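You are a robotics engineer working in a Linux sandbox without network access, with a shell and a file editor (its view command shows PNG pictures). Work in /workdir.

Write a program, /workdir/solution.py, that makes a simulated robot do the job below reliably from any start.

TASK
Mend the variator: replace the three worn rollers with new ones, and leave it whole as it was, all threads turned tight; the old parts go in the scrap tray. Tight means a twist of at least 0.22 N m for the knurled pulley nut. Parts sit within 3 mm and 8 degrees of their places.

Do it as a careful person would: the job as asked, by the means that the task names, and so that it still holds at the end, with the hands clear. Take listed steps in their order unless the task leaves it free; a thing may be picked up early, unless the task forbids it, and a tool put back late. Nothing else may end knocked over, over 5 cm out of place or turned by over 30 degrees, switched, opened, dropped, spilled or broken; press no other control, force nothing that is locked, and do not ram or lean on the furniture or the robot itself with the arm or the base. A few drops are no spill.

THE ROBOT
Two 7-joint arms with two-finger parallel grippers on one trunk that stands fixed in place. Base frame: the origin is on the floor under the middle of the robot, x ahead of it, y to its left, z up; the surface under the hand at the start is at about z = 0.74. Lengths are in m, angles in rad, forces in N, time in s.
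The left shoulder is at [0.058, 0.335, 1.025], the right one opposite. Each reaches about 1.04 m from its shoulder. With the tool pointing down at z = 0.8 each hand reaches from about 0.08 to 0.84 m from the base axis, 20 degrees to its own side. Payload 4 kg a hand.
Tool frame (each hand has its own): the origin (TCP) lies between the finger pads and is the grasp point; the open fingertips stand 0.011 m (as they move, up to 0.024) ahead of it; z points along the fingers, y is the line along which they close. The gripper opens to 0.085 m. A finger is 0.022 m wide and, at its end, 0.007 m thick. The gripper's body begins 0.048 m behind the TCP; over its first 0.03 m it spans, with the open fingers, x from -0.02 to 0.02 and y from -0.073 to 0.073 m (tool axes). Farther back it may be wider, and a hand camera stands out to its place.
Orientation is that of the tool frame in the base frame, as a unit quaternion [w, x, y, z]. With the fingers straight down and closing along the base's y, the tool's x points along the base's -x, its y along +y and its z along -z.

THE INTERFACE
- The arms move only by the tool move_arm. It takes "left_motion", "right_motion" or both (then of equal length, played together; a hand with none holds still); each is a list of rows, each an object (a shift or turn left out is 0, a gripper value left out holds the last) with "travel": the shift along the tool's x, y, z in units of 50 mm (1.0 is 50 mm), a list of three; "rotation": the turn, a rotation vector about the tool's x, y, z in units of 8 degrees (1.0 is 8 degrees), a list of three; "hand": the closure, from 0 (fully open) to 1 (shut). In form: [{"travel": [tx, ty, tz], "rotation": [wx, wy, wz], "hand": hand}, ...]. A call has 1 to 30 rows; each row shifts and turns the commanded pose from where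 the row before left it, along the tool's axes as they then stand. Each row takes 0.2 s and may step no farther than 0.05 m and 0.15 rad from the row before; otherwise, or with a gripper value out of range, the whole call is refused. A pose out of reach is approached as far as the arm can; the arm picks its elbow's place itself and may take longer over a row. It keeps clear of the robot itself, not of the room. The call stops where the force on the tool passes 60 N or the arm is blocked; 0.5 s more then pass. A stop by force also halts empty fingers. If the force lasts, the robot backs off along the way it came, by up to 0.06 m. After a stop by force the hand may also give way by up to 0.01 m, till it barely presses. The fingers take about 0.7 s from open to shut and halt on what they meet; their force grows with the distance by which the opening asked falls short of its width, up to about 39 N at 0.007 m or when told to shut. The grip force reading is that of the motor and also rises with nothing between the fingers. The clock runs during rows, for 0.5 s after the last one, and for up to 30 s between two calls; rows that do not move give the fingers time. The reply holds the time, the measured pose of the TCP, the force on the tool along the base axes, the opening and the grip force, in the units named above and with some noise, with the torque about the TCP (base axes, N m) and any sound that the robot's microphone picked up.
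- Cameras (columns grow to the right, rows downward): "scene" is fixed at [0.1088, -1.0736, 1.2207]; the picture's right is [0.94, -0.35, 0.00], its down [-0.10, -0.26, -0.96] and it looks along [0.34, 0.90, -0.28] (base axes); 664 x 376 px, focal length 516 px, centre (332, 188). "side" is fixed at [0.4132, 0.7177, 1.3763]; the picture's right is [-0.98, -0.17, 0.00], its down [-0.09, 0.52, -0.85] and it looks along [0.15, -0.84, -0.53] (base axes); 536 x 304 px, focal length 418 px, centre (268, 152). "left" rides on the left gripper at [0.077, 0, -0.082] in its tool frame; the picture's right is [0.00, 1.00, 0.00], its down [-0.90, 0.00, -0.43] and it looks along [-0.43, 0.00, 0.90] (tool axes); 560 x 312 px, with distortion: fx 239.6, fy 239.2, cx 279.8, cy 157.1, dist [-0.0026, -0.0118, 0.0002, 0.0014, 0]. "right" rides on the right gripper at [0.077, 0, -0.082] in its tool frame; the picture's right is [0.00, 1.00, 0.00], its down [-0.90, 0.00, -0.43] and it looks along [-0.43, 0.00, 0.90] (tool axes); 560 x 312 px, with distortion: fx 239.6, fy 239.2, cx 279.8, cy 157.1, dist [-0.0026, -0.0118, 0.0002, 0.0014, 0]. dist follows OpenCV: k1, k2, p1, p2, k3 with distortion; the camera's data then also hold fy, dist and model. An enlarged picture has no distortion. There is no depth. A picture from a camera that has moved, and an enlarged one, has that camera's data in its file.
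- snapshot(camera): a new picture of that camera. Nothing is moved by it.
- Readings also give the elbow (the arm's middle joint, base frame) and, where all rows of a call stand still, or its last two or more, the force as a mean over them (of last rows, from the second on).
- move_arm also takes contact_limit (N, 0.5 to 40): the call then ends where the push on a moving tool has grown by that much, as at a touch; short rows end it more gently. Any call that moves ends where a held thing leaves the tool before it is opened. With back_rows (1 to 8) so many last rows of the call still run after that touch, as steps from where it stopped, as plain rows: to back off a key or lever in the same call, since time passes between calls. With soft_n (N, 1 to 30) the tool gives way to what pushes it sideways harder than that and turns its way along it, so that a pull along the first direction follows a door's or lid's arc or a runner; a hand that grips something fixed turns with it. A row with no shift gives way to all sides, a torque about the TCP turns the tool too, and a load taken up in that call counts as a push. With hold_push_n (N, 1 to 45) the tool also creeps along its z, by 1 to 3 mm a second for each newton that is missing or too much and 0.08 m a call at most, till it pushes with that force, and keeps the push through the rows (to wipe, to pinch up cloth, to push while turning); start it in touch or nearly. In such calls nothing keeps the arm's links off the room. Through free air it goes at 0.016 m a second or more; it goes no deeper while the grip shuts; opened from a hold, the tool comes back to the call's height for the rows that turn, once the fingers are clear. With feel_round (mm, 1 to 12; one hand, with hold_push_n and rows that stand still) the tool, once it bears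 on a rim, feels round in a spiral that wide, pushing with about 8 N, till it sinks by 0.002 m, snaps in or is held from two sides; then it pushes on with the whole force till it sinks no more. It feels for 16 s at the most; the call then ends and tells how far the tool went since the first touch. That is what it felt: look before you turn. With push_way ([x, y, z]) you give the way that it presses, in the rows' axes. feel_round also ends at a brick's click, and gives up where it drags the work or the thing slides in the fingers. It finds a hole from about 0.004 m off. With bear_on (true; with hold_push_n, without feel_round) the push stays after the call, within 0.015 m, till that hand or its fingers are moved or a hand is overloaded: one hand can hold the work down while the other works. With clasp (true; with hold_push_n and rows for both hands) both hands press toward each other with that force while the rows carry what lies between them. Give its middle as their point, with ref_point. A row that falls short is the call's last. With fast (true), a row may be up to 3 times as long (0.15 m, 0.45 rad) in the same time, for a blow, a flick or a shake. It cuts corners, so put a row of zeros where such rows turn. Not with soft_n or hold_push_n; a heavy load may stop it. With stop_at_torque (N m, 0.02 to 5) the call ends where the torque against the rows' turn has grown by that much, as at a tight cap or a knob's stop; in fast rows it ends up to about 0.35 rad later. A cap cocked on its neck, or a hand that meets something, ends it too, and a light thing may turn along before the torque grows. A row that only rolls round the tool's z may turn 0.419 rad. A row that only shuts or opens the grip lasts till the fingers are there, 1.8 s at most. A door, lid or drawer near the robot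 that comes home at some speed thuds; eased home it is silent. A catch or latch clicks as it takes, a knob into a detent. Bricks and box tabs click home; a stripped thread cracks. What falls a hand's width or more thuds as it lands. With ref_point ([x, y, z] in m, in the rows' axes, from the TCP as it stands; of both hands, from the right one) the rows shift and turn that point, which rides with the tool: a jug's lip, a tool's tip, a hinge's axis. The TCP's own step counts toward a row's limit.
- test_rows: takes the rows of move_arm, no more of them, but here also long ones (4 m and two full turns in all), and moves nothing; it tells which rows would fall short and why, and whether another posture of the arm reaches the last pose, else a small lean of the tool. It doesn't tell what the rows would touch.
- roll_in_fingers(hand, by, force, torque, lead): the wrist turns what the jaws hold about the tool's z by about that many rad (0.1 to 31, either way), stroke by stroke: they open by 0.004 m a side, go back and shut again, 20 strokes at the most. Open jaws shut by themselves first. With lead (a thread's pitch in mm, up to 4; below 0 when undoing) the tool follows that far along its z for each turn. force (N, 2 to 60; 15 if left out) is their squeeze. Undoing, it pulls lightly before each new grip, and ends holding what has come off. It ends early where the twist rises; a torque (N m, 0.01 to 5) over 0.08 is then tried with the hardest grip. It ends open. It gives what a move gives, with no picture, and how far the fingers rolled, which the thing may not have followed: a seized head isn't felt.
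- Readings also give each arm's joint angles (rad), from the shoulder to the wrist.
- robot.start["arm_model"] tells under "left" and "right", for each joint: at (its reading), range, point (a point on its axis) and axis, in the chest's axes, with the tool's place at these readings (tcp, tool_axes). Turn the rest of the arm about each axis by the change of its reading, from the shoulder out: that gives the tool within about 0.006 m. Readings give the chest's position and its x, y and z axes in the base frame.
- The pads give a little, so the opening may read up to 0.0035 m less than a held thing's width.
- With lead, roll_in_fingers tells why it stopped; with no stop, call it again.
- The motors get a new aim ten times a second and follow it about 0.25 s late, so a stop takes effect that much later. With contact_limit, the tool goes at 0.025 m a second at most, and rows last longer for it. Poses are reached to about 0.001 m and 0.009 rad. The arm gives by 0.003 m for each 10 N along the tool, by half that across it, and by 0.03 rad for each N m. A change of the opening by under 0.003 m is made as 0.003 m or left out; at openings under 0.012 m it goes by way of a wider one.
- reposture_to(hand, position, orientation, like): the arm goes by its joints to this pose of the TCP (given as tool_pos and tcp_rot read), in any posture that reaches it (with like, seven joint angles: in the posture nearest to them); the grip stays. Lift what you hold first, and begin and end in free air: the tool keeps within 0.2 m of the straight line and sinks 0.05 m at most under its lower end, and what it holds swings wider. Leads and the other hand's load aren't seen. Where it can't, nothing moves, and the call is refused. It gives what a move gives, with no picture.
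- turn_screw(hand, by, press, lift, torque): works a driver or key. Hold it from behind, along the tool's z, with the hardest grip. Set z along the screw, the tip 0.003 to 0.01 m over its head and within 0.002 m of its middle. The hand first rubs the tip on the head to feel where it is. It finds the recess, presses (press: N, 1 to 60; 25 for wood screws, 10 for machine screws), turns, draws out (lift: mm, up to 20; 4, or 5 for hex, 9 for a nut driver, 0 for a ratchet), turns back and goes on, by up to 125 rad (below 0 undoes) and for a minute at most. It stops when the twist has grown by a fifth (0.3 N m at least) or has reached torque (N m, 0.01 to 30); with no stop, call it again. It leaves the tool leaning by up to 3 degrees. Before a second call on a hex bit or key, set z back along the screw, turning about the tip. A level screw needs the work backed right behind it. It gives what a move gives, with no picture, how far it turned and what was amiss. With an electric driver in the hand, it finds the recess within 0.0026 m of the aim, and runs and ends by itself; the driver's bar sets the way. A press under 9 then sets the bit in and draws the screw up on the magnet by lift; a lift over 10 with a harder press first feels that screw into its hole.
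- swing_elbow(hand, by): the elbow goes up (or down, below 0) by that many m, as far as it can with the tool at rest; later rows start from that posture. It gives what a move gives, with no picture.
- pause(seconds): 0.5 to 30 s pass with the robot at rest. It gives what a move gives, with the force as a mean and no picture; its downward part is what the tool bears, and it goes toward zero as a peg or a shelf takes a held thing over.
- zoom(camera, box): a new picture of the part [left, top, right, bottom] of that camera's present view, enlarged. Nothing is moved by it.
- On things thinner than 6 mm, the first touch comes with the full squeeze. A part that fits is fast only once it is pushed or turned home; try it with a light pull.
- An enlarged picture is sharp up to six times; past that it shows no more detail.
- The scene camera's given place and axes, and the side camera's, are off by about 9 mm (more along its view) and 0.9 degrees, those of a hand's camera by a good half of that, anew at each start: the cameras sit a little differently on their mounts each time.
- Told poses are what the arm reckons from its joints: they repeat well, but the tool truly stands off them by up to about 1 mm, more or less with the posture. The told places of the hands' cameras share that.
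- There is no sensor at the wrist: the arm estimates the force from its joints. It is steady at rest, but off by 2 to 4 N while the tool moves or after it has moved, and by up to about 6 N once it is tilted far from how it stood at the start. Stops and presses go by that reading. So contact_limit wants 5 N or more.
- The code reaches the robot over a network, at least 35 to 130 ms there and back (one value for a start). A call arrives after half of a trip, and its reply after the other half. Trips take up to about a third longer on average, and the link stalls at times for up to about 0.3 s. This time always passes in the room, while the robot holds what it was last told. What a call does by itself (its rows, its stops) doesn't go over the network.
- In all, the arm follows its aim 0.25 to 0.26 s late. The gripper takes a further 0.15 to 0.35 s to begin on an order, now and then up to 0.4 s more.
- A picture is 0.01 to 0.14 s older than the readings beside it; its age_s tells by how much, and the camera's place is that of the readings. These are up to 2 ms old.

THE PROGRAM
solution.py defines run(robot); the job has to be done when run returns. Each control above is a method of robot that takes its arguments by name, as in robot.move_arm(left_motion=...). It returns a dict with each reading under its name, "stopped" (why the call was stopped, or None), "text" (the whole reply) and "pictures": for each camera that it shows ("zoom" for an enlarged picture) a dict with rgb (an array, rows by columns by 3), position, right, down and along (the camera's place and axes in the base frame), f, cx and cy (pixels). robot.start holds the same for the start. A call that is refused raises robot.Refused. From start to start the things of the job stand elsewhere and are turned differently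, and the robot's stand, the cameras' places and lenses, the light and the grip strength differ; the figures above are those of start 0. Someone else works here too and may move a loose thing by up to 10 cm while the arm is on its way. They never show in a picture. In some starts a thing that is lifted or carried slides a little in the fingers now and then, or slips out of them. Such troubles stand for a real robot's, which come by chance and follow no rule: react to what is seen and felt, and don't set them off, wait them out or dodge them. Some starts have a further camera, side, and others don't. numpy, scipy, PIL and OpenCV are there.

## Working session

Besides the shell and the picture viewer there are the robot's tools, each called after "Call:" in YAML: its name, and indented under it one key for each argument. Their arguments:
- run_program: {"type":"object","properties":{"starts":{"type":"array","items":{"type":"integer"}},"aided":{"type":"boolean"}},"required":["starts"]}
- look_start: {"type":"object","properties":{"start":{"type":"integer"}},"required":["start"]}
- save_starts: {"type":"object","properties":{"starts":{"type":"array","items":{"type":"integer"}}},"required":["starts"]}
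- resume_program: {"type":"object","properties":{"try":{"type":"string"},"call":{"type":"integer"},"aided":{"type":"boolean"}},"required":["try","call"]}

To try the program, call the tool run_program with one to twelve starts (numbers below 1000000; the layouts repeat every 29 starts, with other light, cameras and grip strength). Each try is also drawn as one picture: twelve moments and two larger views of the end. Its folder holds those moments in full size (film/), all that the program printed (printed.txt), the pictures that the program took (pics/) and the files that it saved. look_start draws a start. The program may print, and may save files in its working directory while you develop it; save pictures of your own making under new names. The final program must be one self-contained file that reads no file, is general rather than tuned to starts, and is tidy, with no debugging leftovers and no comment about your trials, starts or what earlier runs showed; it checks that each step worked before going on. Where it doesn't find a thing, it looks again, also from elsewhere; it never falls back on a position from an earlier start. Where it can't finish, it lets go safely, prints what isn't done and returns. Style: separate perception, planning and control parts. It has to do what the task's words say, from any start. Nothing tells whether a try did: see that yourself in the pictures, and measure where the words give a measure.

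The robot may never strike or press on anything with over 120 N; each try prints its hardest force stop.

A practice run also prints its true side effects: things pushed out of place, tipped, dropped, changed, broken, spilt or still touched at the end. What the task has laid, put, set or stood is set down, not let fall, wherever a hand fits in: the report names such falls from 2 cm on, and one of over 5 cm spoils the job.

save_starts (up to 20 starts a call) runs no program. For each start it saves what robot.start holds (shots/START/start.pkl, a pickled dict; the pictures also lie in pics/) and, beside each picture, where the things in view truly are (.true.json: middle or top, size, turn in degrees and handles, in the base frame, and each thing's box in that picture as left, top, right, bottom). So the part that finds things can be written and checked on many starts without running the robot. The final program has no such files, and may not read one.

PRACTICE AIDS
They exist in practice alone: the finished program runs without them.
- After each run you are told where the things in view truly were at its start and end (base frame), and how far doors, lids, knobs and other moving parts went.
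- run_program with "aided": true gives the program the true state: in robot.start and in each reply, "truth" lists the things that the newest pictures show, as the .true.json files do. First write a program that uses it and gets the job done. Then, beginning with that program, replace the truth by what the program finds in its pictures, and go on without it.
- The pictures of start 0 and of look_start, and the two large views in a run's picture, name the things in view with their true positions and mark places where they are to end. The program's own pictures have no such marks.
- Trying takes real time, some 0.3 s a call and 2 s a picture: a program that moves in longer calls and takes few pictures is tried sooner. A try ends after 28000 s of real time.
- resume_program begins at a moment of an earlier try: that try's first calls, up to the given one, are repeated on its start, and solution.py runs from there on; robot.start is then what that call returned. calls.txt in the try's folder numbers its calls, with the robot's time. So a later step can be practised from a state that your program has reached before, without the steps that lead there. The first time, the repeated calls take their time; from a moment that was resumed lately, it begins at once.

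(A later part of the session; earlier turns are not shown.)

```bash
cd /workdir && sed -n 1140,1530p solution.py
```

```text
MOST_STRETCH = 0.726        # from the shoulder to the wrist
TWIST_MARGIN = 0.8          # kept from the ends of the last joint
ROW_TURN = 0.13
HOVER = 0.045               # how far the tool stands back from a grasp to look at it
SIGHT = np.array([-np.sin(0.26), 0, np.cos(0.26)])      # from a hand's camera past its fingers, in tool axes
TILTS = np.radians([0, 8, 16, 24, 32, 42])
ENDS_HOLD = np.array([0.0, 1.0, 0.0])                   # the axis of a roller held by its ends, in tool axes
PLAYS = (0.012, 0.007)                                  # how much wider than a roller the fingers may come in
INWARD = 0.003                                          # how far the fingers keep off a channel's middle
SCOOP_SLOPE, SCOOP_OPENING = np.radians(35), 0.03       # of fingers that reach under the plate's rim
RIM_HOLD, DEEP_HOLD = 0.008, 0.028                      # how far they reach in from the rim, at first and then
TIP_ABOVE = {"nut": 0.003, "plate": 0.005}              # the fingertips over the underside of a gripped part


@dataclass
class Grasp:
    """Where the tool closes, how wide it comes in, the width that it closes on, and what speaks against it."""
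    tool: Pose
    opening: float
    width: float
    cost: float = 0.0
    leeway: float = 0.005       # how far the width may turn out different
    propping: Pose = None       # for a scoop under the plate's rim: the tool's pose when it has raised that side

    @property
    def hover(self):
        return self.tool.shifted(-HOVER * self.tool.R[:, 2])


def flat_grasp(part, yaw):
    """Takes the nut, or the plate by its hub, from above."""
    width = WIDTH[part.kind]
    grip = Pose((TIP_ABOVE[part.kind] + fingertip(width)) * UP, attitude(yaw - part.pose.yaw))
    return Grasp(part.pose @ grip, width + 0.013, width)


def round_axis(axis, hold, spins):
    """Tool attitudes that put hold (in tool axes) along axis. A spin of zero gives the most upright one."""
    def frame(first, second):
        second = unit(second - first * (first @ second))
        return np.stack([first, second, np.cross(first, second)], 1)

    upright = frame(axis, np.array([1e-6, 0, -1])) @ frame(hold, UP).T
    return [rotation(axis * spin) @ upright for spin in spins]


def roller_grasp(centre, matrix, width, play, offset=0.0, past=0.001):
    """Takes a roller that lies offset along the tool's x, with the fingertips that far past its middle."""
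    tool = Pose(centre - matrix @ [offset, 0, fingertip(width) - past], matrix)
    return Grasp(tool, width + play, width, 80 * (0.004 - past) + 20 * abs(offset))


def by_rim(depth):
    """The pose, in the tool frame, of a plate that the fingers hold that far in from its rim, hub toward y."""
    return Pose([0, -PLATE_TOP / 2, fingertip(PLATE_TOP) - depth + PLATE_R], np.roll(np.eye(3), 2, 0))


def standing_up(tool):
    """The poses that swing a plate, held by its rim, up on its far edge till the tool points down."""
    edge = Pose(tool(by_rim(RIM_HOLD)([PLATE_R, 0, PLATE_TOP / 2])))
    return [edge @ Pose(R=rotation(-share * tilt_and_yaw(tool.R)[0])) @ edge.inverse() @ tool
            for share in np.linspace(0, 1, 15)[1:]]


def stations(tool):
    """A pose as six numbers that can be blended: place, tilt and yaw."""
    tilt, yaw = tilt_and_yaw(tool.R)
    return np.array([*tool.p, *tilt[:2], yaw])


def blend(start, end, step):
    """The poses of the rows from one station to another."""
    change = end - start
    count = max(np.linalg.norm(change[:3]) / step, (np.linalg.norm(change[3:5]) + abs(change[5])) / ROW_TURN)
    return [Pose(s[:3], rotation([*s[3:5], 0]) @ attitude(s[5]))
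            for s in np.linspace(start, end, int(count) + 2)[1:]]


def line(start, goal, step):
    """The poses of the rows straight to a goal, turning the short way."""
    start, end = stations(start), stations(goal)
    end[5] = start[5] + wrapped(end[5] - start[5])
    return blend(start, end, step)


class Reach:
    """What one arm can reach with its elbow up."""

    def __init__(self, model, chest):
        self.shoulder, elbow, wrist, tcp = chest([*(model["point"][i] for i in (1, 3, 5)), model["tcp"]])
        self.upper, self.fore, self.hand = np.linalg.norm([elbow - self.shoulder, wrist - elbow, tcp - wrist], axis=1)

    def azimuth(self, point):
        return bearing(point - self.shoulder)

    def to_wrist(self, tool):
        return tool([0, 0, -self.hand]) - self.shoulder

    def limbs(self, tool):
        """The directions of the upper arm and the forearm."""
        wrist = self.to_wrist(tool)
        length, way = np.linalg.norm(wrist), unit(wrist)
        along = (self.upper ** 2 - self.fore ** 2 + length ** 2) / (2 * length)
        elbow = along * way + np.sqrt(max(self.upper ** 2 - along ** 2, 1e-6)) * unit(UP - way * way[2])
        return unit(elbow), unit(wrist - elbow)

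    def twist(self, tool):
        """The roll of the last joint, from 0 to 2 pi between its ends."""
        return bearing(-self.limbs(tool)[1] @ tool.R) % (2 * np.pi)

    def spans(self, tool):
        """Whether the pose is in reach in some posture."""
        return 0.3 < np.linalg.norm(self.to_wrist(tool)) < MOST_STRETCH

    def allows(self, tool):
        """Whether the pose is in reach in the usual posture."""
        if not self.spans(tool):
            return False
        upper, fore = self.limbs(tool)
        bend = np.cross(fore, tool.R[:, 2])
        return (fore @ tool.R[:, 2] > -0.35 and bend @ unit(np.cross(upper, fore)) > 0.2
                and abs(self.twist(tool) - np.pi) < np.pi - TWIST_MARGIN)

    def tilted(self, tool, angle, aside=0.0):
        """The tool turned about its TCP to point away from the shoulder, or that far aside from there."""
        return Pose(tool.p, rotation(angle * heading(self.azimuth(tool.p) + aside - np.pi / 2)) @ tool.R)

    def raised(self, tool, height):
        """The tool lifted to the height, and tilted as far as it takes to stay in reach."""
        tool = Pose([*tool.p[:2], max(height, tool.p[2])], tool.R)
        for _ in range(30):
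            if np.linalg.norm(self.to_wrist(tool)) < MOST_STRETCH + 0.002:
                break
            tool = self.tilted(tool, 0.02)
        return tool

    def facing(self, point, twist=np.pi):
        """The yaw that gives a hanging tool this twist at the point."""
        return self.azimuth(point) + twist


class Planner:
    """Chooses poses and routes for one arm in the scene."""

    def __init__(self, scene, reach, eye):
        self.scene, self.reach, self.eye = scene, reach, eye

    def gap(self, points, but=None):
        """How near the points come to anything that stands on the bench."""
        scene = self.scene
        over_cradles = np.hypot(scene.to_cradles(points), np.maximum(points[:, 2] - scene.bench_z - CRADLE_TOP, 0))
        gaps = [0.05, over_cradles.min()]
        for solid in scene.solids(but) + ROBOT_SOLIDS:
            near = points[(abs(points - solid.pose.p) < np.linalg.norm(solid.half) + 0.05).all(1)]
            gaps.append(solid.gap(near).min(initial=1.0))
        return min(gaps)

    def room(self, poses, opening, held=None, but=None, over_bench=0.0):
        """How near the hand and its load come to anything. The bench counts as that much higher, more for the body."""
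        shape = hand_points(round(opening, 3))
        shape = np.vstack([shape, held.points]) if held else shape
        points = np.vstack([pose(shape) for pose in poses])
        lowest = (points[:, 2] - np.tile(0.008 * (shape[:, 2] < -0.02), len(poses))).min()
        return min(self.gap(points, but), lowest - self.scene.bench_z - over_bench)

    def route(self, tool, twist, goal, opening, held, step):
        """The rows' poses up, across and down to the goal, as low as is safe."""
        swing = self.reach.twist(goal) - twist + wrapped(self.reach.azimuth(goal.p) - self.reach.azimuth(tool.p))
        at_ends = min(0.006, self.room([tool, goal], opening, held) - 0.001)
        for height in self.scene.bench_z + np.arange(0.05, 0.33, 0.015):
            aloft = [self.reach.raised(pose, height) for pose in (tool, goal)]
            corners = [stations(pose) for pose in (tool, *aloft, goal)]
            for before, corner, turn in zip(corners, corners[1:], (0, swing, 0)):
                corner[5] = before[5] + turn + wrapped(corner[5] - before[5] - turn)
            legs = list(zip(corners, corners[1:]))
            if (self.room(blend(*legs[1], 0.015), opening, held, over_bench=0.022) > 0.011
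                    and self.room(blend(*legs[0], 0.015) + blend(*legs[2], 0.015), opening, held) > at_ends):
                rows = [blend(*leg, step) for leg in legs if abs(leg[1] - leg[0]).max() > 1e-4]
                return [pose for leg in rows for pose in leg + leg[-1:]]
        raise Trouble("there is no clear way for the hand")

    # ---- Where to look from

    def viewpoints(self, point, distance, twists, opening, held=None, tilts=TILTS, depth=0.035, aside=0.0):
        """For each twist in turn, the least tilted pose from which the camera sees to that depth round the point."""
        for twist in twists:
            for tilt in tilts:
                matrix = self.reach.tilted(Pose(point, attitude(self.reach.facing(point, twist))), tilt, aside).R
                tool = Pose(point - matrix @ (self.eye.mount.p + distance * SIGHT), matrix)
                ray = point + np.outer(np.linspace(depth, distance, 20), -matrix @ SIGHT)
                if (self.reach.allows(tool) and self.room([tool], opening, held, over_bench=0.025) > 0.02
                        and self.gap(ray) > 0.012):
                    yield tool
                    break

    def viewpoint(self, point, distance, twist, opening, held=None, depth=0.035, unlike=None):
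        """The pose that sees the point with the twist nearest to the given one, and unlike another pose; or None."""
        twists = sorted(np.linspace(1, 2 * np.pi - 1, 11), key=lambda t: abs(t - twist))
        return next((pose for aside in (0, 0.8, -0.8, 1.6, -1.6)
                     for pose in self.viewpoints(point, distance, twists, opening, held, TILTS, depth, aside)
                     if unlike is None or np.linalg.norm((pose.R - unlike.R) @ SIGHT) > 0.25), None)

    # ---- Where to grip

    def slot_grasp(self, slot):
        """Holds a roller in its channel, a little inward, where the fingers clear the posts."""
        outward = unit((slot.p - self.scene.variator.p) * [1, 1, 0])
        for lean in np.radians([0, 2, 4, 6, 8]):
            grasps = [roller_grasp(slot.p, matrix, 2 * ROLLER_HALF, 0.005, INWARD * np.sign(matrix[:, 0] @ outward))
                      for sign in (1, -1) for matrix in round_axis(sign * slot.R[:, 2], ENDS_HOLD, (lean, -lean))]
            grasps = [grasp for grasp in grasps if self.reach.allows(grasp.tool) and self.reach.allows(grasp.hover)]
            if grasps:
                return min(grasps, key=lambda grasp: abs(self.reach.twist(grasp.tool) - np.pi))
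        raise Trouble("a channel is out of reach")

    def best_grasp(self, part, grasps, least_room):
        """The grasp that is upright and has room, if there is one."""
        best, lowest = None, np.inf
        for grasp in sorted(grasps, key=lambda grasp: grasp.tool.tilt + grasp.cost):
            cost = grasp.tool.tilt + grasp.cost
            if (cost < lowest and grasp.tool.R[2, 2] < -0.65
                    and self.reach.allows(grasp.tool) and self.reach.allows(grasp.hover)):
                room = self.room(line(grasp.hover, grasp.tool, 0.016), grasp.opening, but=part)
                cost += 60 * max(0.0, 0.008 - room) + 0.05 * abs(self.reach.twist(grasp.tool) - np.pi)
                if room > least_room and cost < lowest:
                    best, lowest = grasp, cost
        return best

    def ends_grasp(self, roller, offset=0.0):
        """Takes a lying roller by its ends, as it must be held to go into a channel."""
        grasps = [roller_grasp(roller.pose.p, matrix, 2 * ROLLER_HALF, play, offset)
                  for sign, play in product((1, -1), PLAYS)
                  for matrix in round_axis(sign * roller.pose.R[:, 2], ENDS_HOLD, np.radians(np.arange(-35, 36, 5)))]
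        return self.best_grasp(roller, grasps, 0.003)

    def side_grasp(self, part, slants):
        """Takes a roller or the nut by its round side. With no slant, the fingers come in square to its axis."""
        width = 2 * part.solids[0].half[0]
        grasps = [roller_grasp(part.middle, matrix, width, play, past=past)
                  for sign, slant in product((1, -1), np.radians(slants))
                  for matrix in round_axis(sign * part.pose.R[:, 2], rotation([0, -slant, 0])[:, 0],
                                           np.radians(np.arange(0, 360, 10))) if matrix[2, 2] < 0
                  for play, past in product(PLAYS, (0.004, 0.001, -0.002)) if past > -0.0035 * abs(np.sin(slant))]
        return self.best_grasp(part, grasps, 0.001)

    def pinch(self, roller, pasts):
        """Takes a wedged roller from above by whatever sticks out. It turns as the fingers shut."""
        grasps, width = [], 2 * ROLLER_R
        for yaw, tilt in product(np.arange(36) * np.pi / 18, TILTS[:4]):
            matrix = self.reach.tilted(Pose(roller.middle, attitude(yaw)), tilt).R
            play = np.ptp(roller.points @ matrix[:, 1]) - width + 0.003
            grasps += [replace(roller_grasp(roller.middle, matrix, width, play, offset, past), leeway=0.007)
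                       for offset, past in product(np.linspace(-0.008, 0.008, 5), pasts)]
        return self.best_grasp(roller, grasps, 0.0)

    def top_grasp(self, part, pitch=0.0):
        """Takes the nut, or the plate by its hub, along its axis or pitched from it."""
        tips = Pose(fingertip(WIDTH[part.kind]) * UP)
        lean = tips @ Pose(-0.011 * np.sin(abs(pitch)) * UP, rotation([0, pitch, 0])) @ tips.inverse()
        grasps = [flat_grasp(part, yaw) for yaw in np.arange(24) * np.pi / 12]
        return self.best_grasp(part, [replace(grasp, tool=grasp.tool @ lean) for grasp in grasps], 0.001)

    def any_grasp(self, part):
        """An upright grasp that lifts the part at all; if there is one, such that it can be laid down properly."""
        if part.kind == "plate" and part.pose.R[2, 2] < 0:
            return min(self.scoops(part), key=lambda grasp: grasp.cost, default=None)
        if part.kind in FLAT_KINDS:
            grasps = [self.top_grasp(part, pitch) for pitch in np.linspace(-0.45, 0.45, 7)]
            grasps += [self.side_grasp(part, (-40, 40))] if part.kind == "nut" and part.pose.tilt > 0.7 else []
        else:
            grasps = [self.ends_grasp(part), self.side_grasp(part, range(-45, 46, 15))]
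            if part.kind == "worn roller" or not any(grasps):
                grasps.append(self.side_grasp(part, (-90, -75, -60, 60, 75)))
            if not any(grasps):
                grasps.append(self.pinch(part, (0.003, 0.0)) or self.pinch(part, (-0.003, -0.006)))
        return min(filter(None, grasps), key=lambda grasp: grasp.tool.tilt, default=None)

    def way_up(self, tool, held):
        """The poses that lift a part just gripped, by way of getting it out from under the variator's dish."""
        lying_there = Part(held.kind, tool @ held.pose)
        outward = (lying_there.middle - self.scene.variator.p) * [1, 1, 0]
        under = RIM_R + SIZE[held.kind] + 0.008 - np.linalg.norm(outward)
        if under < 0 or self.scene.perched(lying_there):
            return [tool.shifted(0.03 * UP)]
        return [tool.shifted(rise * UP + out * unit(outward))
                for rise, out in ((0.012, 0), (0.012, under), (0.03, under))]

    def scoops(self, plate):
        """Grasps of a plate that lies on its hub: a fingertip goes under the rim and props it up on its far side."""
        bench_z, normal = self.scene.bench_z, plate.pose.R[:, 2]
        rim = by_rim(RIM_HOLD)(PART_SOLIDS["plate"][0].corners())
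        between_slides = bearing(-plate.pose.R[:, 0]) + np.add.outer(POST_ANGLES, np.radians([30, 45, 60, 75, 90]))
        for angle, roll in product(between_slides.flat, (1, -1)):
            ahead, (along, _, across) = heading(angle), (rotation(angle * UP) @ rotation([0, SCOOP_SLOPE, 0])).T
            matrix = np.stack([np.cross(roll * across, along), roll * across, along], 1)
            tip = plate.middle - (PLATE_R - 0.01) * ahead + (PLATE_R * (normal @ ahead) / normal[2] - 0.005) * UP
            low = Pose(tip + SCOOP_OPENING / 2 * across - fingertip(SCOOP_OPENING) * along, matrix)
            edge = np.array([*plate.middle[:2], bench_z + 0.002]) + (PLATE_R + 0.006) * ahead
            propping = Pose(edge - matrix @ by_rim(RIM_HOLD)([PLATE_R, 0, PLATE_TOP / 2]), matrix)
            grasp = Grasp(low, SCOOP_OPENING, PLATE_TOP, leeway=0.002, propping=propping)
            swing = [propping, *standing_up(propping)[1::4]]
            poses = [grasp.hover, low, propping, swing[-1]]
            if tip[2] > bench_z + 0.008 and all(map(self.reach.spans, poses)):
                room = self.room(poses, SCOOP_OPENING, but=plate, over_bench=-0.02)
                if room > 0.002:
                    room = min(room, self.gap(np.vstack([pose(rim) for pose in swing]), plate))
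                    aside = abs(wrapped(angle - self.reach.azimuth(low.p)))
                    yield replace(grasp, cost=60 * max(0.0, 0.015 - room) + 0.3 * aside
                                  + (not all(map(self.reach.allows, poses))))

    # ---- Where to put down

    def resting(self, held, point, tool, opening):
        """Tool poses that rest the held part on the point, the most upright and least turned first."""
        if held.kind in FLAT_KINDS:
            flat = rotation((tool @ held.pose).yaw * UP) @ held.pose.R.T
            tilt = tilt_and_yaw(flat)[0]
            matrices = [rotation(turn * UP) @ rotation(-tilt * share) @ flat for turn in np.arange(12) * np.pi / 6
                        for share in ((0, 0.3, 0.6) if held.pose.tilt > 0.3 else (0,))]
        else:
            matrices = [matrix for yaw in np.arange(16) * np.pi / 8
                        for matrix in round_axis(heading(yaw), held.pose.R[:, 2], np.radians(np.arange(-28, 29, 7)))]
            if abs(held.pose.R[2, 2]) > 0.2:
                matrices += [self.reach.tilted(Pose(point, attitude(yaw)), tilt).R
                             for yaw, tilt in product(np.arange(12) * np.pi / 6, TILTS[:5:2])]
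        shape = np.vstack([held.points, *(pad.corners(0.001) for pad in finger_solids(opening)[1::6])])
        poses = [Pose([*(point - matrix @ held.middle)[:2], point[2] - (shape @ matrix[2]).min()], matrix)
                 for matrix in matrices if matrix[2, 2] < -0.6]
        poses = [pose for pose in poses if self.reach.allows(pose) and self.reach.allows(pose.shifted(0.03 * UP))]
        weight = {"nut": 1.5, "plate": 1.5, "new roller": -1.5, "worn roller": -0.3}[held.kind]
        return sorted(poses, key=lambda pose: pose.tilt + 0.04 * abs(self.reach.twist(pose) - self.reach.twist(tool))
                      + 0.06 * abs(self.reach.twist(pose) - np.pi) + weight * (pose @ held.pose).tilt)

    def free_points(self, kind, tool, taker):
        """Points of bare bench with room for a part, where the taker's arm can pick it up; the handiest first."""
        scene = self.scene
        radius = PLATE_R if kind == "plate" else NUT_R
        points = scene.cells[::4, ::4].reshape(-1, 3) * [1, 1, 0] + scene.bench_z * UP
        free = scene.distance_map(~scene.bare)(points) - radius
        points, free = points[free > 0.012], free[free > 0.012]
        for solid in scene.solids():
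            free = np.minimum(free, solid.gap(points + 0.01 * UP) - radius - 0.015)
        for point in scene.shunned:
            free = np.minimum(free, apart(points, point) - radius - 0.02)
        stretch = apart(points, taker.shoulder)
        cost = (apart(points, scene.variator.p) + 0.3 * apart(points, tool.p) + 6 * np.maximum(0.045 - free, 0)
                + 3 * np.maximum(abs(stretch - 0.56) - 0.08, 0))
        return [points[i] for i in np.argsort(cost)[:400] if free[i] > 0 and abs(stretch[i] - 0.55) < 0.14]

    def free_spot(self, held, tool, opening, taker):
        """The tool pose that sets the held part down on bare bench."""
        for point in self.free_points(held.kind, tool, taker):
            for pose in self.resting(held, point, tool, opening)[:12]:
                if self.room([pose], opening, over_bench=-0.002) > 0.002:
                    return pose
        raise Trouble(f"there is no free spot for the {held.kind}")

    def laying_spot(self, held, tool):
        """Where a plate that is held by its rim can be laid with its hub up, and the scoop to run backward for it."""
        spots = [(grasp.cost + 0.01 * rank, point, grasp)
                 for rank, point in enumerate(self.free_points("plate", tool, self.reach)[:120:4])
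                 for grasp in self.scoops(Part("plate", Pose(point + HUB_TOP * UP, FINGERS_DOWN)))
                 if grasp.cost < 1 and (grasp.tool @ held.pose).R[2, 2] > 0]
        if not spots:
            raise Trouble("there is no free spot for the plate")
        return min(spots, key=lambda spot: spot[0])[1:]

    def tray_spot(self, held, tool, opening):
        """The tool pose that lays the held roller in the tray, clear of its walls and of the others."""
        tray, best, lowest = self.scene.tray, None, np.inf
        for x, y in product(np.linspace(-0.042, 0.042, 7), np.linspace(-0.02, 0.02, 3)):
            point = tray([x, y, TRAY_FLOOR])
            for pose in self.resting(held, point, tool, opening)[:8]:
                if pose.tilt < lowest:
                    room = self.room(line(pose.shifted(0.03 * UP), pose, 0.016), opening, held)
                    cost = (pose.tilt + 150 * max(0.0, 0.004 - room) + 0.5 * apart(point, tool.p)
                            + sum(apart(point, place) < 0.02 for place in self.scene.shunned))
                    if room > 0.001 and cost < lowest:
                        best, lowest = pose, cost
        if best is None:
            raise Trouble("the tray is out of reach")
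        return best


# ======================================================================================
# Control: moving, gripping and looking with one hand
# ======================================================================================

BRISK, LADEN, CAREFUL, CREEP = 0.04, 0.025, 0.008, 0.0015       # lengths of a row
TOUCH, TUG = 7.0, 18.0
```

```bash
cd /workdir && sed -n 1530,1930p solution.py
```

```text
TOUCH, TUG = 7.0, 18.0
FREE_AIR = BENCH_Z + 0.28
USUAL_POSTURE = [0.0, 0.35, -0.4, 1.45, 0.15, 1.45]              # all joints but the last


def row(shift=(0, 0, 0), turn=(0, 0, 0)):
    """A row for move_arm, from metres and radians in tool axes."""
    return {"travel": np.divide(shift, 0.05).tolist(), "rotation": np.divide(turn, np.radians(8)).tolist()}


class Hand:
    """One arm with its gripper and its camera. held is the part in the fingers, placed in the tool frame."""

    def __init__(self, robot, side, scene):
        self.robot, self.side, self.readings = robot, side, robot.start
        model = robot.start["arm_model"][side]
        self.roll_sense = np.sign(np.dot(model["axis"][6], model["tool_axes"][2]))
        self.eye = Eye(robot.start["pictures"][side], self.told)
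        self.reach = Reach(model, Pose(robot.start["chest position"], np.array(robot.start["chest axes"]).T))
        self.plan = Planner(scene, self.reach, self.eye)
        self.held = None
        self.least_width = 0.0          # fingers that shut further than this have lost their load
        self.lost_at = None

    @property
    def told(self):
        w, x, y, z = self.readings[self.side + "_tcp_rot"]
        return Pose(self.readings[self.side + "_tool_pos"], Rotation.from_quat([x, y, z, w]).as_matrix())

    @property
    def tool(self):
        return self.told @ self.eye.fingers

    @property
    def opening(self):
        return self.readings[self.side + "_grip_width"]

    @property
    def joints(self):
        return self.readings[self.side + "_joint angles"]

    @property
    def twist(self):
        return np.pi - self.roll_sense * self.joints[6]

    def send(self, rows, **options):
        """One call to the arm. Gives the reason if it was stopped."""
        self.readings = self.robot.move_arm(**{self.side + "_motion": rows}, **options)
        stopped = self.readings["stopped"]
        if self.held and stopped:
            self.readings = self.robot.pause(seconds=0.5)
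        if self.held and self.opening < self.least_width:
            kind, self.lost_at = self.held.kind, self.tool.p
            self.open(WIDTH[kind] + 0.005)
            raise Trouble(f"the {kind} slipped out of the fingers")
        return stopped

    def play(self, poses, **options):
        """Runs through the poses. Tells whether a touch that was asked for ended the move."""
        for first in range(0, len(poses), 30):
            chunk = poses[first:first + 30]
            for _ in range(2):
                told = [self.told] + [pose @ self.eye.fingers.inverse() for pose in chunk]
                steps = [before.inverse() @ pose for before, pose in zip(told, told[1:])]
                stopped = self.send([row(step.p, rotation_vector(step.R)) for step in steps], **options)
                miss = self.tool.inverse() @ chunk[-1]
                if "contact_limit" in options and (stopped or np.linalg.norm(miss.p) > 0.005):
                    return True
                there = np.linalg.norm(miss.p) < 0.005 and np.linalg.norm(rotation_vector(miss.R)) < 0.02
                if stopped or there or np.linalg.norm(miss.p) > 0.02:
                    break
                chunk = line(self.tool, chunk[-1], CAREFUL)
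            if stopped or not there:
                raise FellShort(f"the {self.side} arm did not get there ({stopped or 'out of reach'})")
        return False

    def travel(self, goal):
        """Goes to the goal over everything that is in the way."""
        self.play(self.plan.route(self.tool, self.twist, goal, self.opening, self.held, LADEN if self.held else BRISK))

    def swing_over(self, goal):
        """Rises and goes by the joints to free air over the goal, in the posture nearest to the usual one."""
        with suppress(FellShort):
            self.slide(self.reach.raised(self.tool, FREE_AIR), LADEN)
        told = self.reach.raised(goal, FREE_AIR) @ self.eye.fingers.inverse()
        self.readings = self.robot.reposture_to(
            hand=self.side, position=told.p.tolist(),
            orientation=np.roll(Rotation.from_matrix(told.R).as_quat(), 1).tolist(),
            like=[*USUAL_POSTURE, float(self.roll_sense * (np.pi - self.reach.twist(told)))])

    def straighten(self):
        """Brings the arm into its usual posture, with the elbow up, if it has left it."""
        if abs(self.joints[0]) > 1.6 or abs(self.twist - self.reach.twist(self.tool)) > 0.5:
            outward = (self.tool.p - self.reach.shoulder) * [1, 1, 0]
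            point = self.tool.p + (np.clip(np.linalg.norm(outward), 0.42, 0.62) * unit(outward) - outward)
            self.swing_over(Pose(point, attitude(self.reach.facing(point))))

    def slide(self, goal, step=CAREFUL):
        self.play(line(self.tool, goal, step) + [goal])

    def back_off(self, distance=HOVER):
        self.slide(self.tool.shifted(-distance * self.tool.R[:, 2]))

    def arrive(self, goal, within=0.0005):
        """Comes down on the goal exactly. The joints stick, so a correction takes a new run-up."""
        behind = goal.shifted(-0.006 * goal.R[:, 2])
        for _ in range(2):
            self.play(line(self.tool, behind, CAREFUL) + [behind] + line(behind, goal, 0.003))
            if np.linalg.norm(goal.local(self.tool.p)[:2]) < within:
                break

    def touch(self, goal, step=CREEP, force=TOUCH):
        """Creeps toward the goal till it is there or bears on something. A first stop is tried once more."""
        way = unit(goal.p - self.tool.p)
        for _ in range(4):
            before = self.tool
            rest = before.shifted(way * ((goal.p - before.p) @ way))
            if not self.play(line(before, rest, step), contact_limit=force):
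                return False
            if np.linalg.norm(self.tool.p - before.p) < 0.001:
                break
        return True

    def feel_in(self):
        """Presses the held part on the edge that it has landed on, and circles till it sinks."""
        self.send([row()] * 3, hold_push_n=8, feel_round=4)

    def pull(self):
        """Pulls lightly and steadily on the held part. Tells whether it gives."""
        before = self.tool
        self.send([row()] * 8, hold_push_n=6, push_way=[0, 0, -1])
        return before.local(self.tool.p)[2] < -0.004

    def press_and_turn(self, angle):
        self.send([row(turn=np.sign(angle) * 0.01 * UP)] * round(abs(angle) / 0.01), hold_push_n=6, soft_n=5)

    def open(self, opening):
        self.held = None
        if abs(opening - self.opening) > 0.001:
            self.send([{"hand": max(0.0, 1 - opening / FULL_OPENING)}, {}])

    def let_go(self):
        """Lowers the held part onto whatever is below, and leaves it there."""
        self.touch(Pose([*self.tool.p[:2], BENCH_Z], self.tool.R), 0.004)
        self.open(self.opening + 0.009)
        self.back_off()

    def close_in(self, grasp, part):
        """Goes down round the part and grips it."""
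        self.arrive(grasp.tool @ Pose(-0.025 * UP))
        self.touch(grasp.tool, 0.003)
        if np.linalg.norm(self.tool.p - grasp.tool.p) > 0.003:
            raise Trouble(f"the fingers met something over the {part.kind}")
        self.grip(part, grasp)

    def grip(self, part, grasp):
        """Shuts the fingers on the part, which must have the grasp's width."""
        self.send([{"hand": 1.0}, {}, {}])
        if abs(self.opening - grasp.width) > grasp.leeway:
            self.open(max(grasp.opening, self.opening + 0.004))
            raise Trouble(f"the fingers missed the {part.kind}")
        self.held = Part(part.kind, self.tool.inverse() @ part.pose)
        self.least_width = 0.75 * min(self.opening, WIDTH[part.kind]) - 0.002

    def spin(self, angle, torque):
        """Turns the nut on its thread with the fingers. Gives the reason if it ended early."""
        self.readings = self.robot.roll_in_fingers(hand=self.side, by=angle, force=25, torque=torque,
                                                   lead=float(np.sign(angle) * THREAD_PITCH * 1000))
        return self.readings["stopped"] or ""

    def look(self, point=None, radius=None, at_load=False):
        """A view of everything, or an enlarged one of the ball round a point."""
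        box = [0, 0, *self.eye.size.tolist()] if point is None else self.eye.box_round(self.tool, point, radius)
        self.readings = {**self.readings, **self.robot.zoom(camera=self.side, box=box)}
        view = View(self.readings["pictures"]["zoom"], self.eye, self.told.p, self.opening)
        if self.held and not at_load:
            view.hide(placed(self.held.solids, view.tool), 0.004)
        return view


# ======================================================================================
# The job
# ======================================================================================

LOOSENING_TORQUE, RUNNING_TORQUE, TIGHTENING_TORQUE, LAST_TORQUE = 1.0, 0.2, 0.4, 0.5
LOOK_DISTANCE, SURVEY_DISTANCE = 0.19, 0.34
COUNTS = {"plate": 1, "nut": 1, "new roller": 3, "worn roller": 3}
MOST_FAILURES, MOST_STEPS = 8, 150
RECKONING_ERRORS = (ArithmeticError, LookupError, TypeError, ValueError, cv2.error)     # as from a senseless picture

PLATE_SWEEPS = (0.02, 0.03, 0.05, 0.07, 0.09)                     # past the posts, till the slides find them
ROLLER_NUDGES = (0, 0.0008, -0.0008, 0.0016, -0.0016)             # across a channel, till the roller finds it


class Job:
    """The steps of the repair. One hand, the nearer, does the work; the other fetches what is out of its reach."""

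    def __init__(self, robot):
        self.setbacks = (Trouble, robot.Refused, *RECKONING_ERRORS)
        self.scene = Scene()
        self.hands = [Hand(robot, side, self.scene) for side in ("left", "right")]
        self.hand, self.helper = self.hands
        self.surveyed = self.channels_checked = self.tray_checked = self.tight = False
        self.searches = Counter()       # for each kind, the searches in a row that found nothing
        self.misfit = None              # the held part, if it has to be set down and gripped anew
        self.nut_seat_z = None
        self.last_trouble_at = None
        self.unseen_at = None           # where a measured part did not show from over it; it may be hidden from there

    # ---- What to do next

    @property
    def renewed(self):
        return self.scene.channels is not None and self.scene.channels.count("new roller") == 3

    def missing(self):
        """The kinds of which a part is not accounted for."""
        scene = self.scene
        known = ([part.kind for part in scene.parts + [hand.held for hand in self.hands] if part]
                 + scene.fitted + (scene.channels or ["worn roller"] * 3))
        return [kind for kind, count in COUNTS.items() if known.count(kind) < count]

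    def next_step(self):
        """The step that the state of things calls for, with its arguments; None when the job is done."""
        scene, hand = self.scene, self.hand
        strays = list(filter(scene.astray, scene.parts))
        if not hand.eye.calibrated:
            return self.find_variator,
        if self.helper.held:
            return self.put_aside, self.helper
        if hand.held:
            return self.step_with(hand.held)
        if not self.surveyed:
            return self.survey,
        if strays:
            return self.take_loose, strays[0]
        for kind in self.missing():
            if kind != "worn roller" or self.searches[kind] < 2:
                return self.find_missing, kind
        if not scene.fitted and not self.channels_checked:
            return self.look_in_channels,
        if not self.renewed:
            if scene.fitted:
                return (self.take_off_nut if "nut" in scene.fitted else self.take_off_plate),
            if "worn roller" in scene.channels:
                return self.take_out_roller, scene.channels.index("worn roller")
            return self.take_new_roller, scene.channels.index(None)
        for kind in FLAT_KINDS:
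            if kind not in scene.fitted:
                return self.take_loose, scene.loose(kind)[0]
        if not self.tight:
            return self.tighten_nut,
        return None if self.tray_checked else (self.look_in_tray,)

    def step_with(self, held):
        scene = self.scene
        if held.kind == "worn roller":
            return self.put_in_tray,
        if held is not self.misfit:
            if held.kind == "new roller" and not scene.fitted and None in scene.channels:
                return self.seat_roller, scene.channels.index(None)
            if held.kind == "plate" and self.renewed:
                return self.seat_plate,
            if held.kind == "nut" and self.renewed and scene.fitted:
                return self.start_nut,
        return self.put_aside, self.hand

    def run(self):
        """Works till the job is done or the same step keeps failing. Gives what went wrong, if it is not done."""
        failures = Counter()
        for _ in range(MOST_STEPS):
            step = self.next_step()
            if step is None:
                return None
            try:
                step[0](*step[1:])
            except self.setbacks as trouble:
                failures[step[0]] += 1
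                if failures[step[0]] >= MOST_FAILURES:
                    return str(trouble)
                self.recover(afresh=failures[step[0]] % 3 == 0)
        return "the work does not come to an end"

    def recover(self, afresh):
        """After a step went wrong: gets the hands clear, or right away, and doubts what may have changed."""
        for hand in self.hands:
            with suppress(*self.setbacks):
                if hand.plan.room([hand.tool], hand.opening, hand.held) < 0.015:
                    hand.back_off()
            if hand.lost_at is not None:
                self.last_trouble_at, hand.lost_at, self.channels_checked = hand.lost_at, None, False
            if not hand.held:
                with suppress(*self.setbacks):
                    hand.open(max(hand.opening, 0.03))
                    hand.straighten()
                    if afresh or hand is self.helper:
                        self.rest(hand)

    def withdraw(self):
        """Sets down whatever is still held and takes both hands away."""
        for hand in self.hands:
            with suppress(*self.setbacks):
                if hand.held:
                    self.put_aside(hand)
            with suppress(*self.setbacks):
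                if hand.held:
                    hand.let_go()
            with suppress(*self.setbacks):
                self.rest(hand)

    def undone(self):
        """What is left of the job, in words."""
        scene = self.scene
        scrapped = sum(scene.in_tray(part.pose.p) for part in scene.loose("worn roller"))
        return [words for words, done in (("the new rollers are not all in", self.renewed),
                                          ("the worn rollers are not all in the tray", scrapped >= 3),
                                          ("the ramp plate is off", "plate" in scene.fitted),
                                          ("the nut is not tight", self.tight)) if not done]

    # ---- Finding things

    def find_variator(self):
        scene = self.scene
        for hand in self.hands:
            hand.straighten()
        for shift in ([0, 0, 0], [0.1, 0, 0], [0, 0.12, 0], [-0.15, 0, 0.03]):
            sightings = []
            for hand, sign in zip(self.hands, (1, -1)):
                if any(shift):
                    hand.slide(hand.reach.raised(hand.tool.shifted(np.multiply(shift, [1, sign, 1])), 0), BRISK)
                view = hand.look()
                sightings.append((*spot_variator(view), view))
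            scene.variator, score, view = max(sightings, key=lambda sighting: sighting[1])
            if score > 0.3:
                scene.note_leaflet(view)
                self.hand, self.helper = sorted(self.hands, key=lambda h: apart(h.reach.shoulder, scene.variator.p))
                self.rest(self.helper)
                scene.variator = self.calibrate(self.hand)
                return
        raise Trouble("the variator is not in sight")

    def rest(self, hand):
        """Takes a hand up and out of the way, to its own side."""
        side = np.sign(hand.reach.shoulder[1])
        point = hand.reach.shoulder + [0.52, side * 0.21, 0]
        if np.linalg.norm(hand.tool.p - point) > 0.02:
            hand.travel(Pose(point, attitude(hand.reach.facing(point, np.clip(hand.twist, 1.2, 2 * np.pi - 1.2)))))

    def calibrate(self, hand):
        """Looks at the variator from several sides to learn how the camera sits. Gives the variator's pose."""
        scene, views, sightings = self.scene, [], []
        guess, twists = scene.variator, np.linspace(1.1, 2 * np.pi - 1.1, 3)[::1 if hand.twist < np.pi else -1]
        hand.eye.error = Pose()
        hand.open(FULL_OPENING)
        for distance, stands, tilts in ((0.3, twists[:2], (0.35, 0.5, 0.7)), (LOOK_DISTANCE, twists[::-1], TILTS)):
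            for pose in hand.plan.viewpoints(guess(BOSS_TOP * UP), distance, stands, hand.opening, None, tilts, 0.06):
                hand.travel(pose)
                views.append(hand.look(guess(0.05 * UP), 0.105))
                sightings.append(sight_variator(views[-1], scene.outline(), guess))
                guess = Pose.upright([*sightings[-1].p[:2], BENCH_Z], sightings[-1].yaw)
        if len(views) < 3:
            raise Trouble("the variator cannot be seen from enough sides")
        pose, share = calibrate(views, scene.outline(), sightings)
        if share < 0.4:
            raise Trouble("the variator does not look as it should")
        hand.open(0.045)
        fingers = sight_fingers(hand.look(hand.tool([0, 0, 0.01]), 0.026))
        if fingers is None:
            raise Trouble("the camera does not show the fingertips")
        hand.eye.fingers, hand.eye.calibrated = fingers, True
        return pose

    def inspect(self, hand, point, distance=LOOK_DISTANCE):
        """Brings the camera over the point and notes what it shows."""
        pose = hand.plan.viewpoint(point, distance, hand.twist, hand.opening, hand.held)
        if pose is None:
            raise Trouble("a place cannot be looked at")
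        hand.travel(pose)
        self.scene.note(hand.look(), self.missing())

    def search(self, near, found, thorough=0.0):
        """Looks over the bench outward from a point, at least as far as thorough, till found() says so."""
        scene, hand, shoulder = self.scene, self.hand, self.hand.reach.shoulder
        scene.seen[:] = False
        x, y = np.meshgrid(np.arange(0.22, 0.86, 0.08), np.arange(-0.64, 0.65, 0.08))
        points = np.stack([x.ravel(), y.ravel(), np.full(x.size, scene.bench_z)], 1)
        for point in sorted(points, key=lambda p: apart(p, near)):
            if found() and apart(point, near) > thorough:
                break
            if (scene.unseen(point) and abs(point[1] - shoulder[1]) < 0.72 and apart(point, shoulder) > 0.28
                    and hand.plan.viewpoint(point, SURVEY_DISTANCE, np.pi, hand.opening)):
                with suppress(Trouble):
                    self.inspect(hand, point, SURVEY_DISTANCE)
        return found()

    def survey(self):
        scene = self.scene
        scene.bench_z, scene.leaflet = scene.variator.p[2], None
        if not self.search(scene.variator.p, lambda: scene.tray and not self.missing(), 0.24):
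            raise Trouble("the tray and three new rollers are not all in sight")
        self.surveyed = True
```

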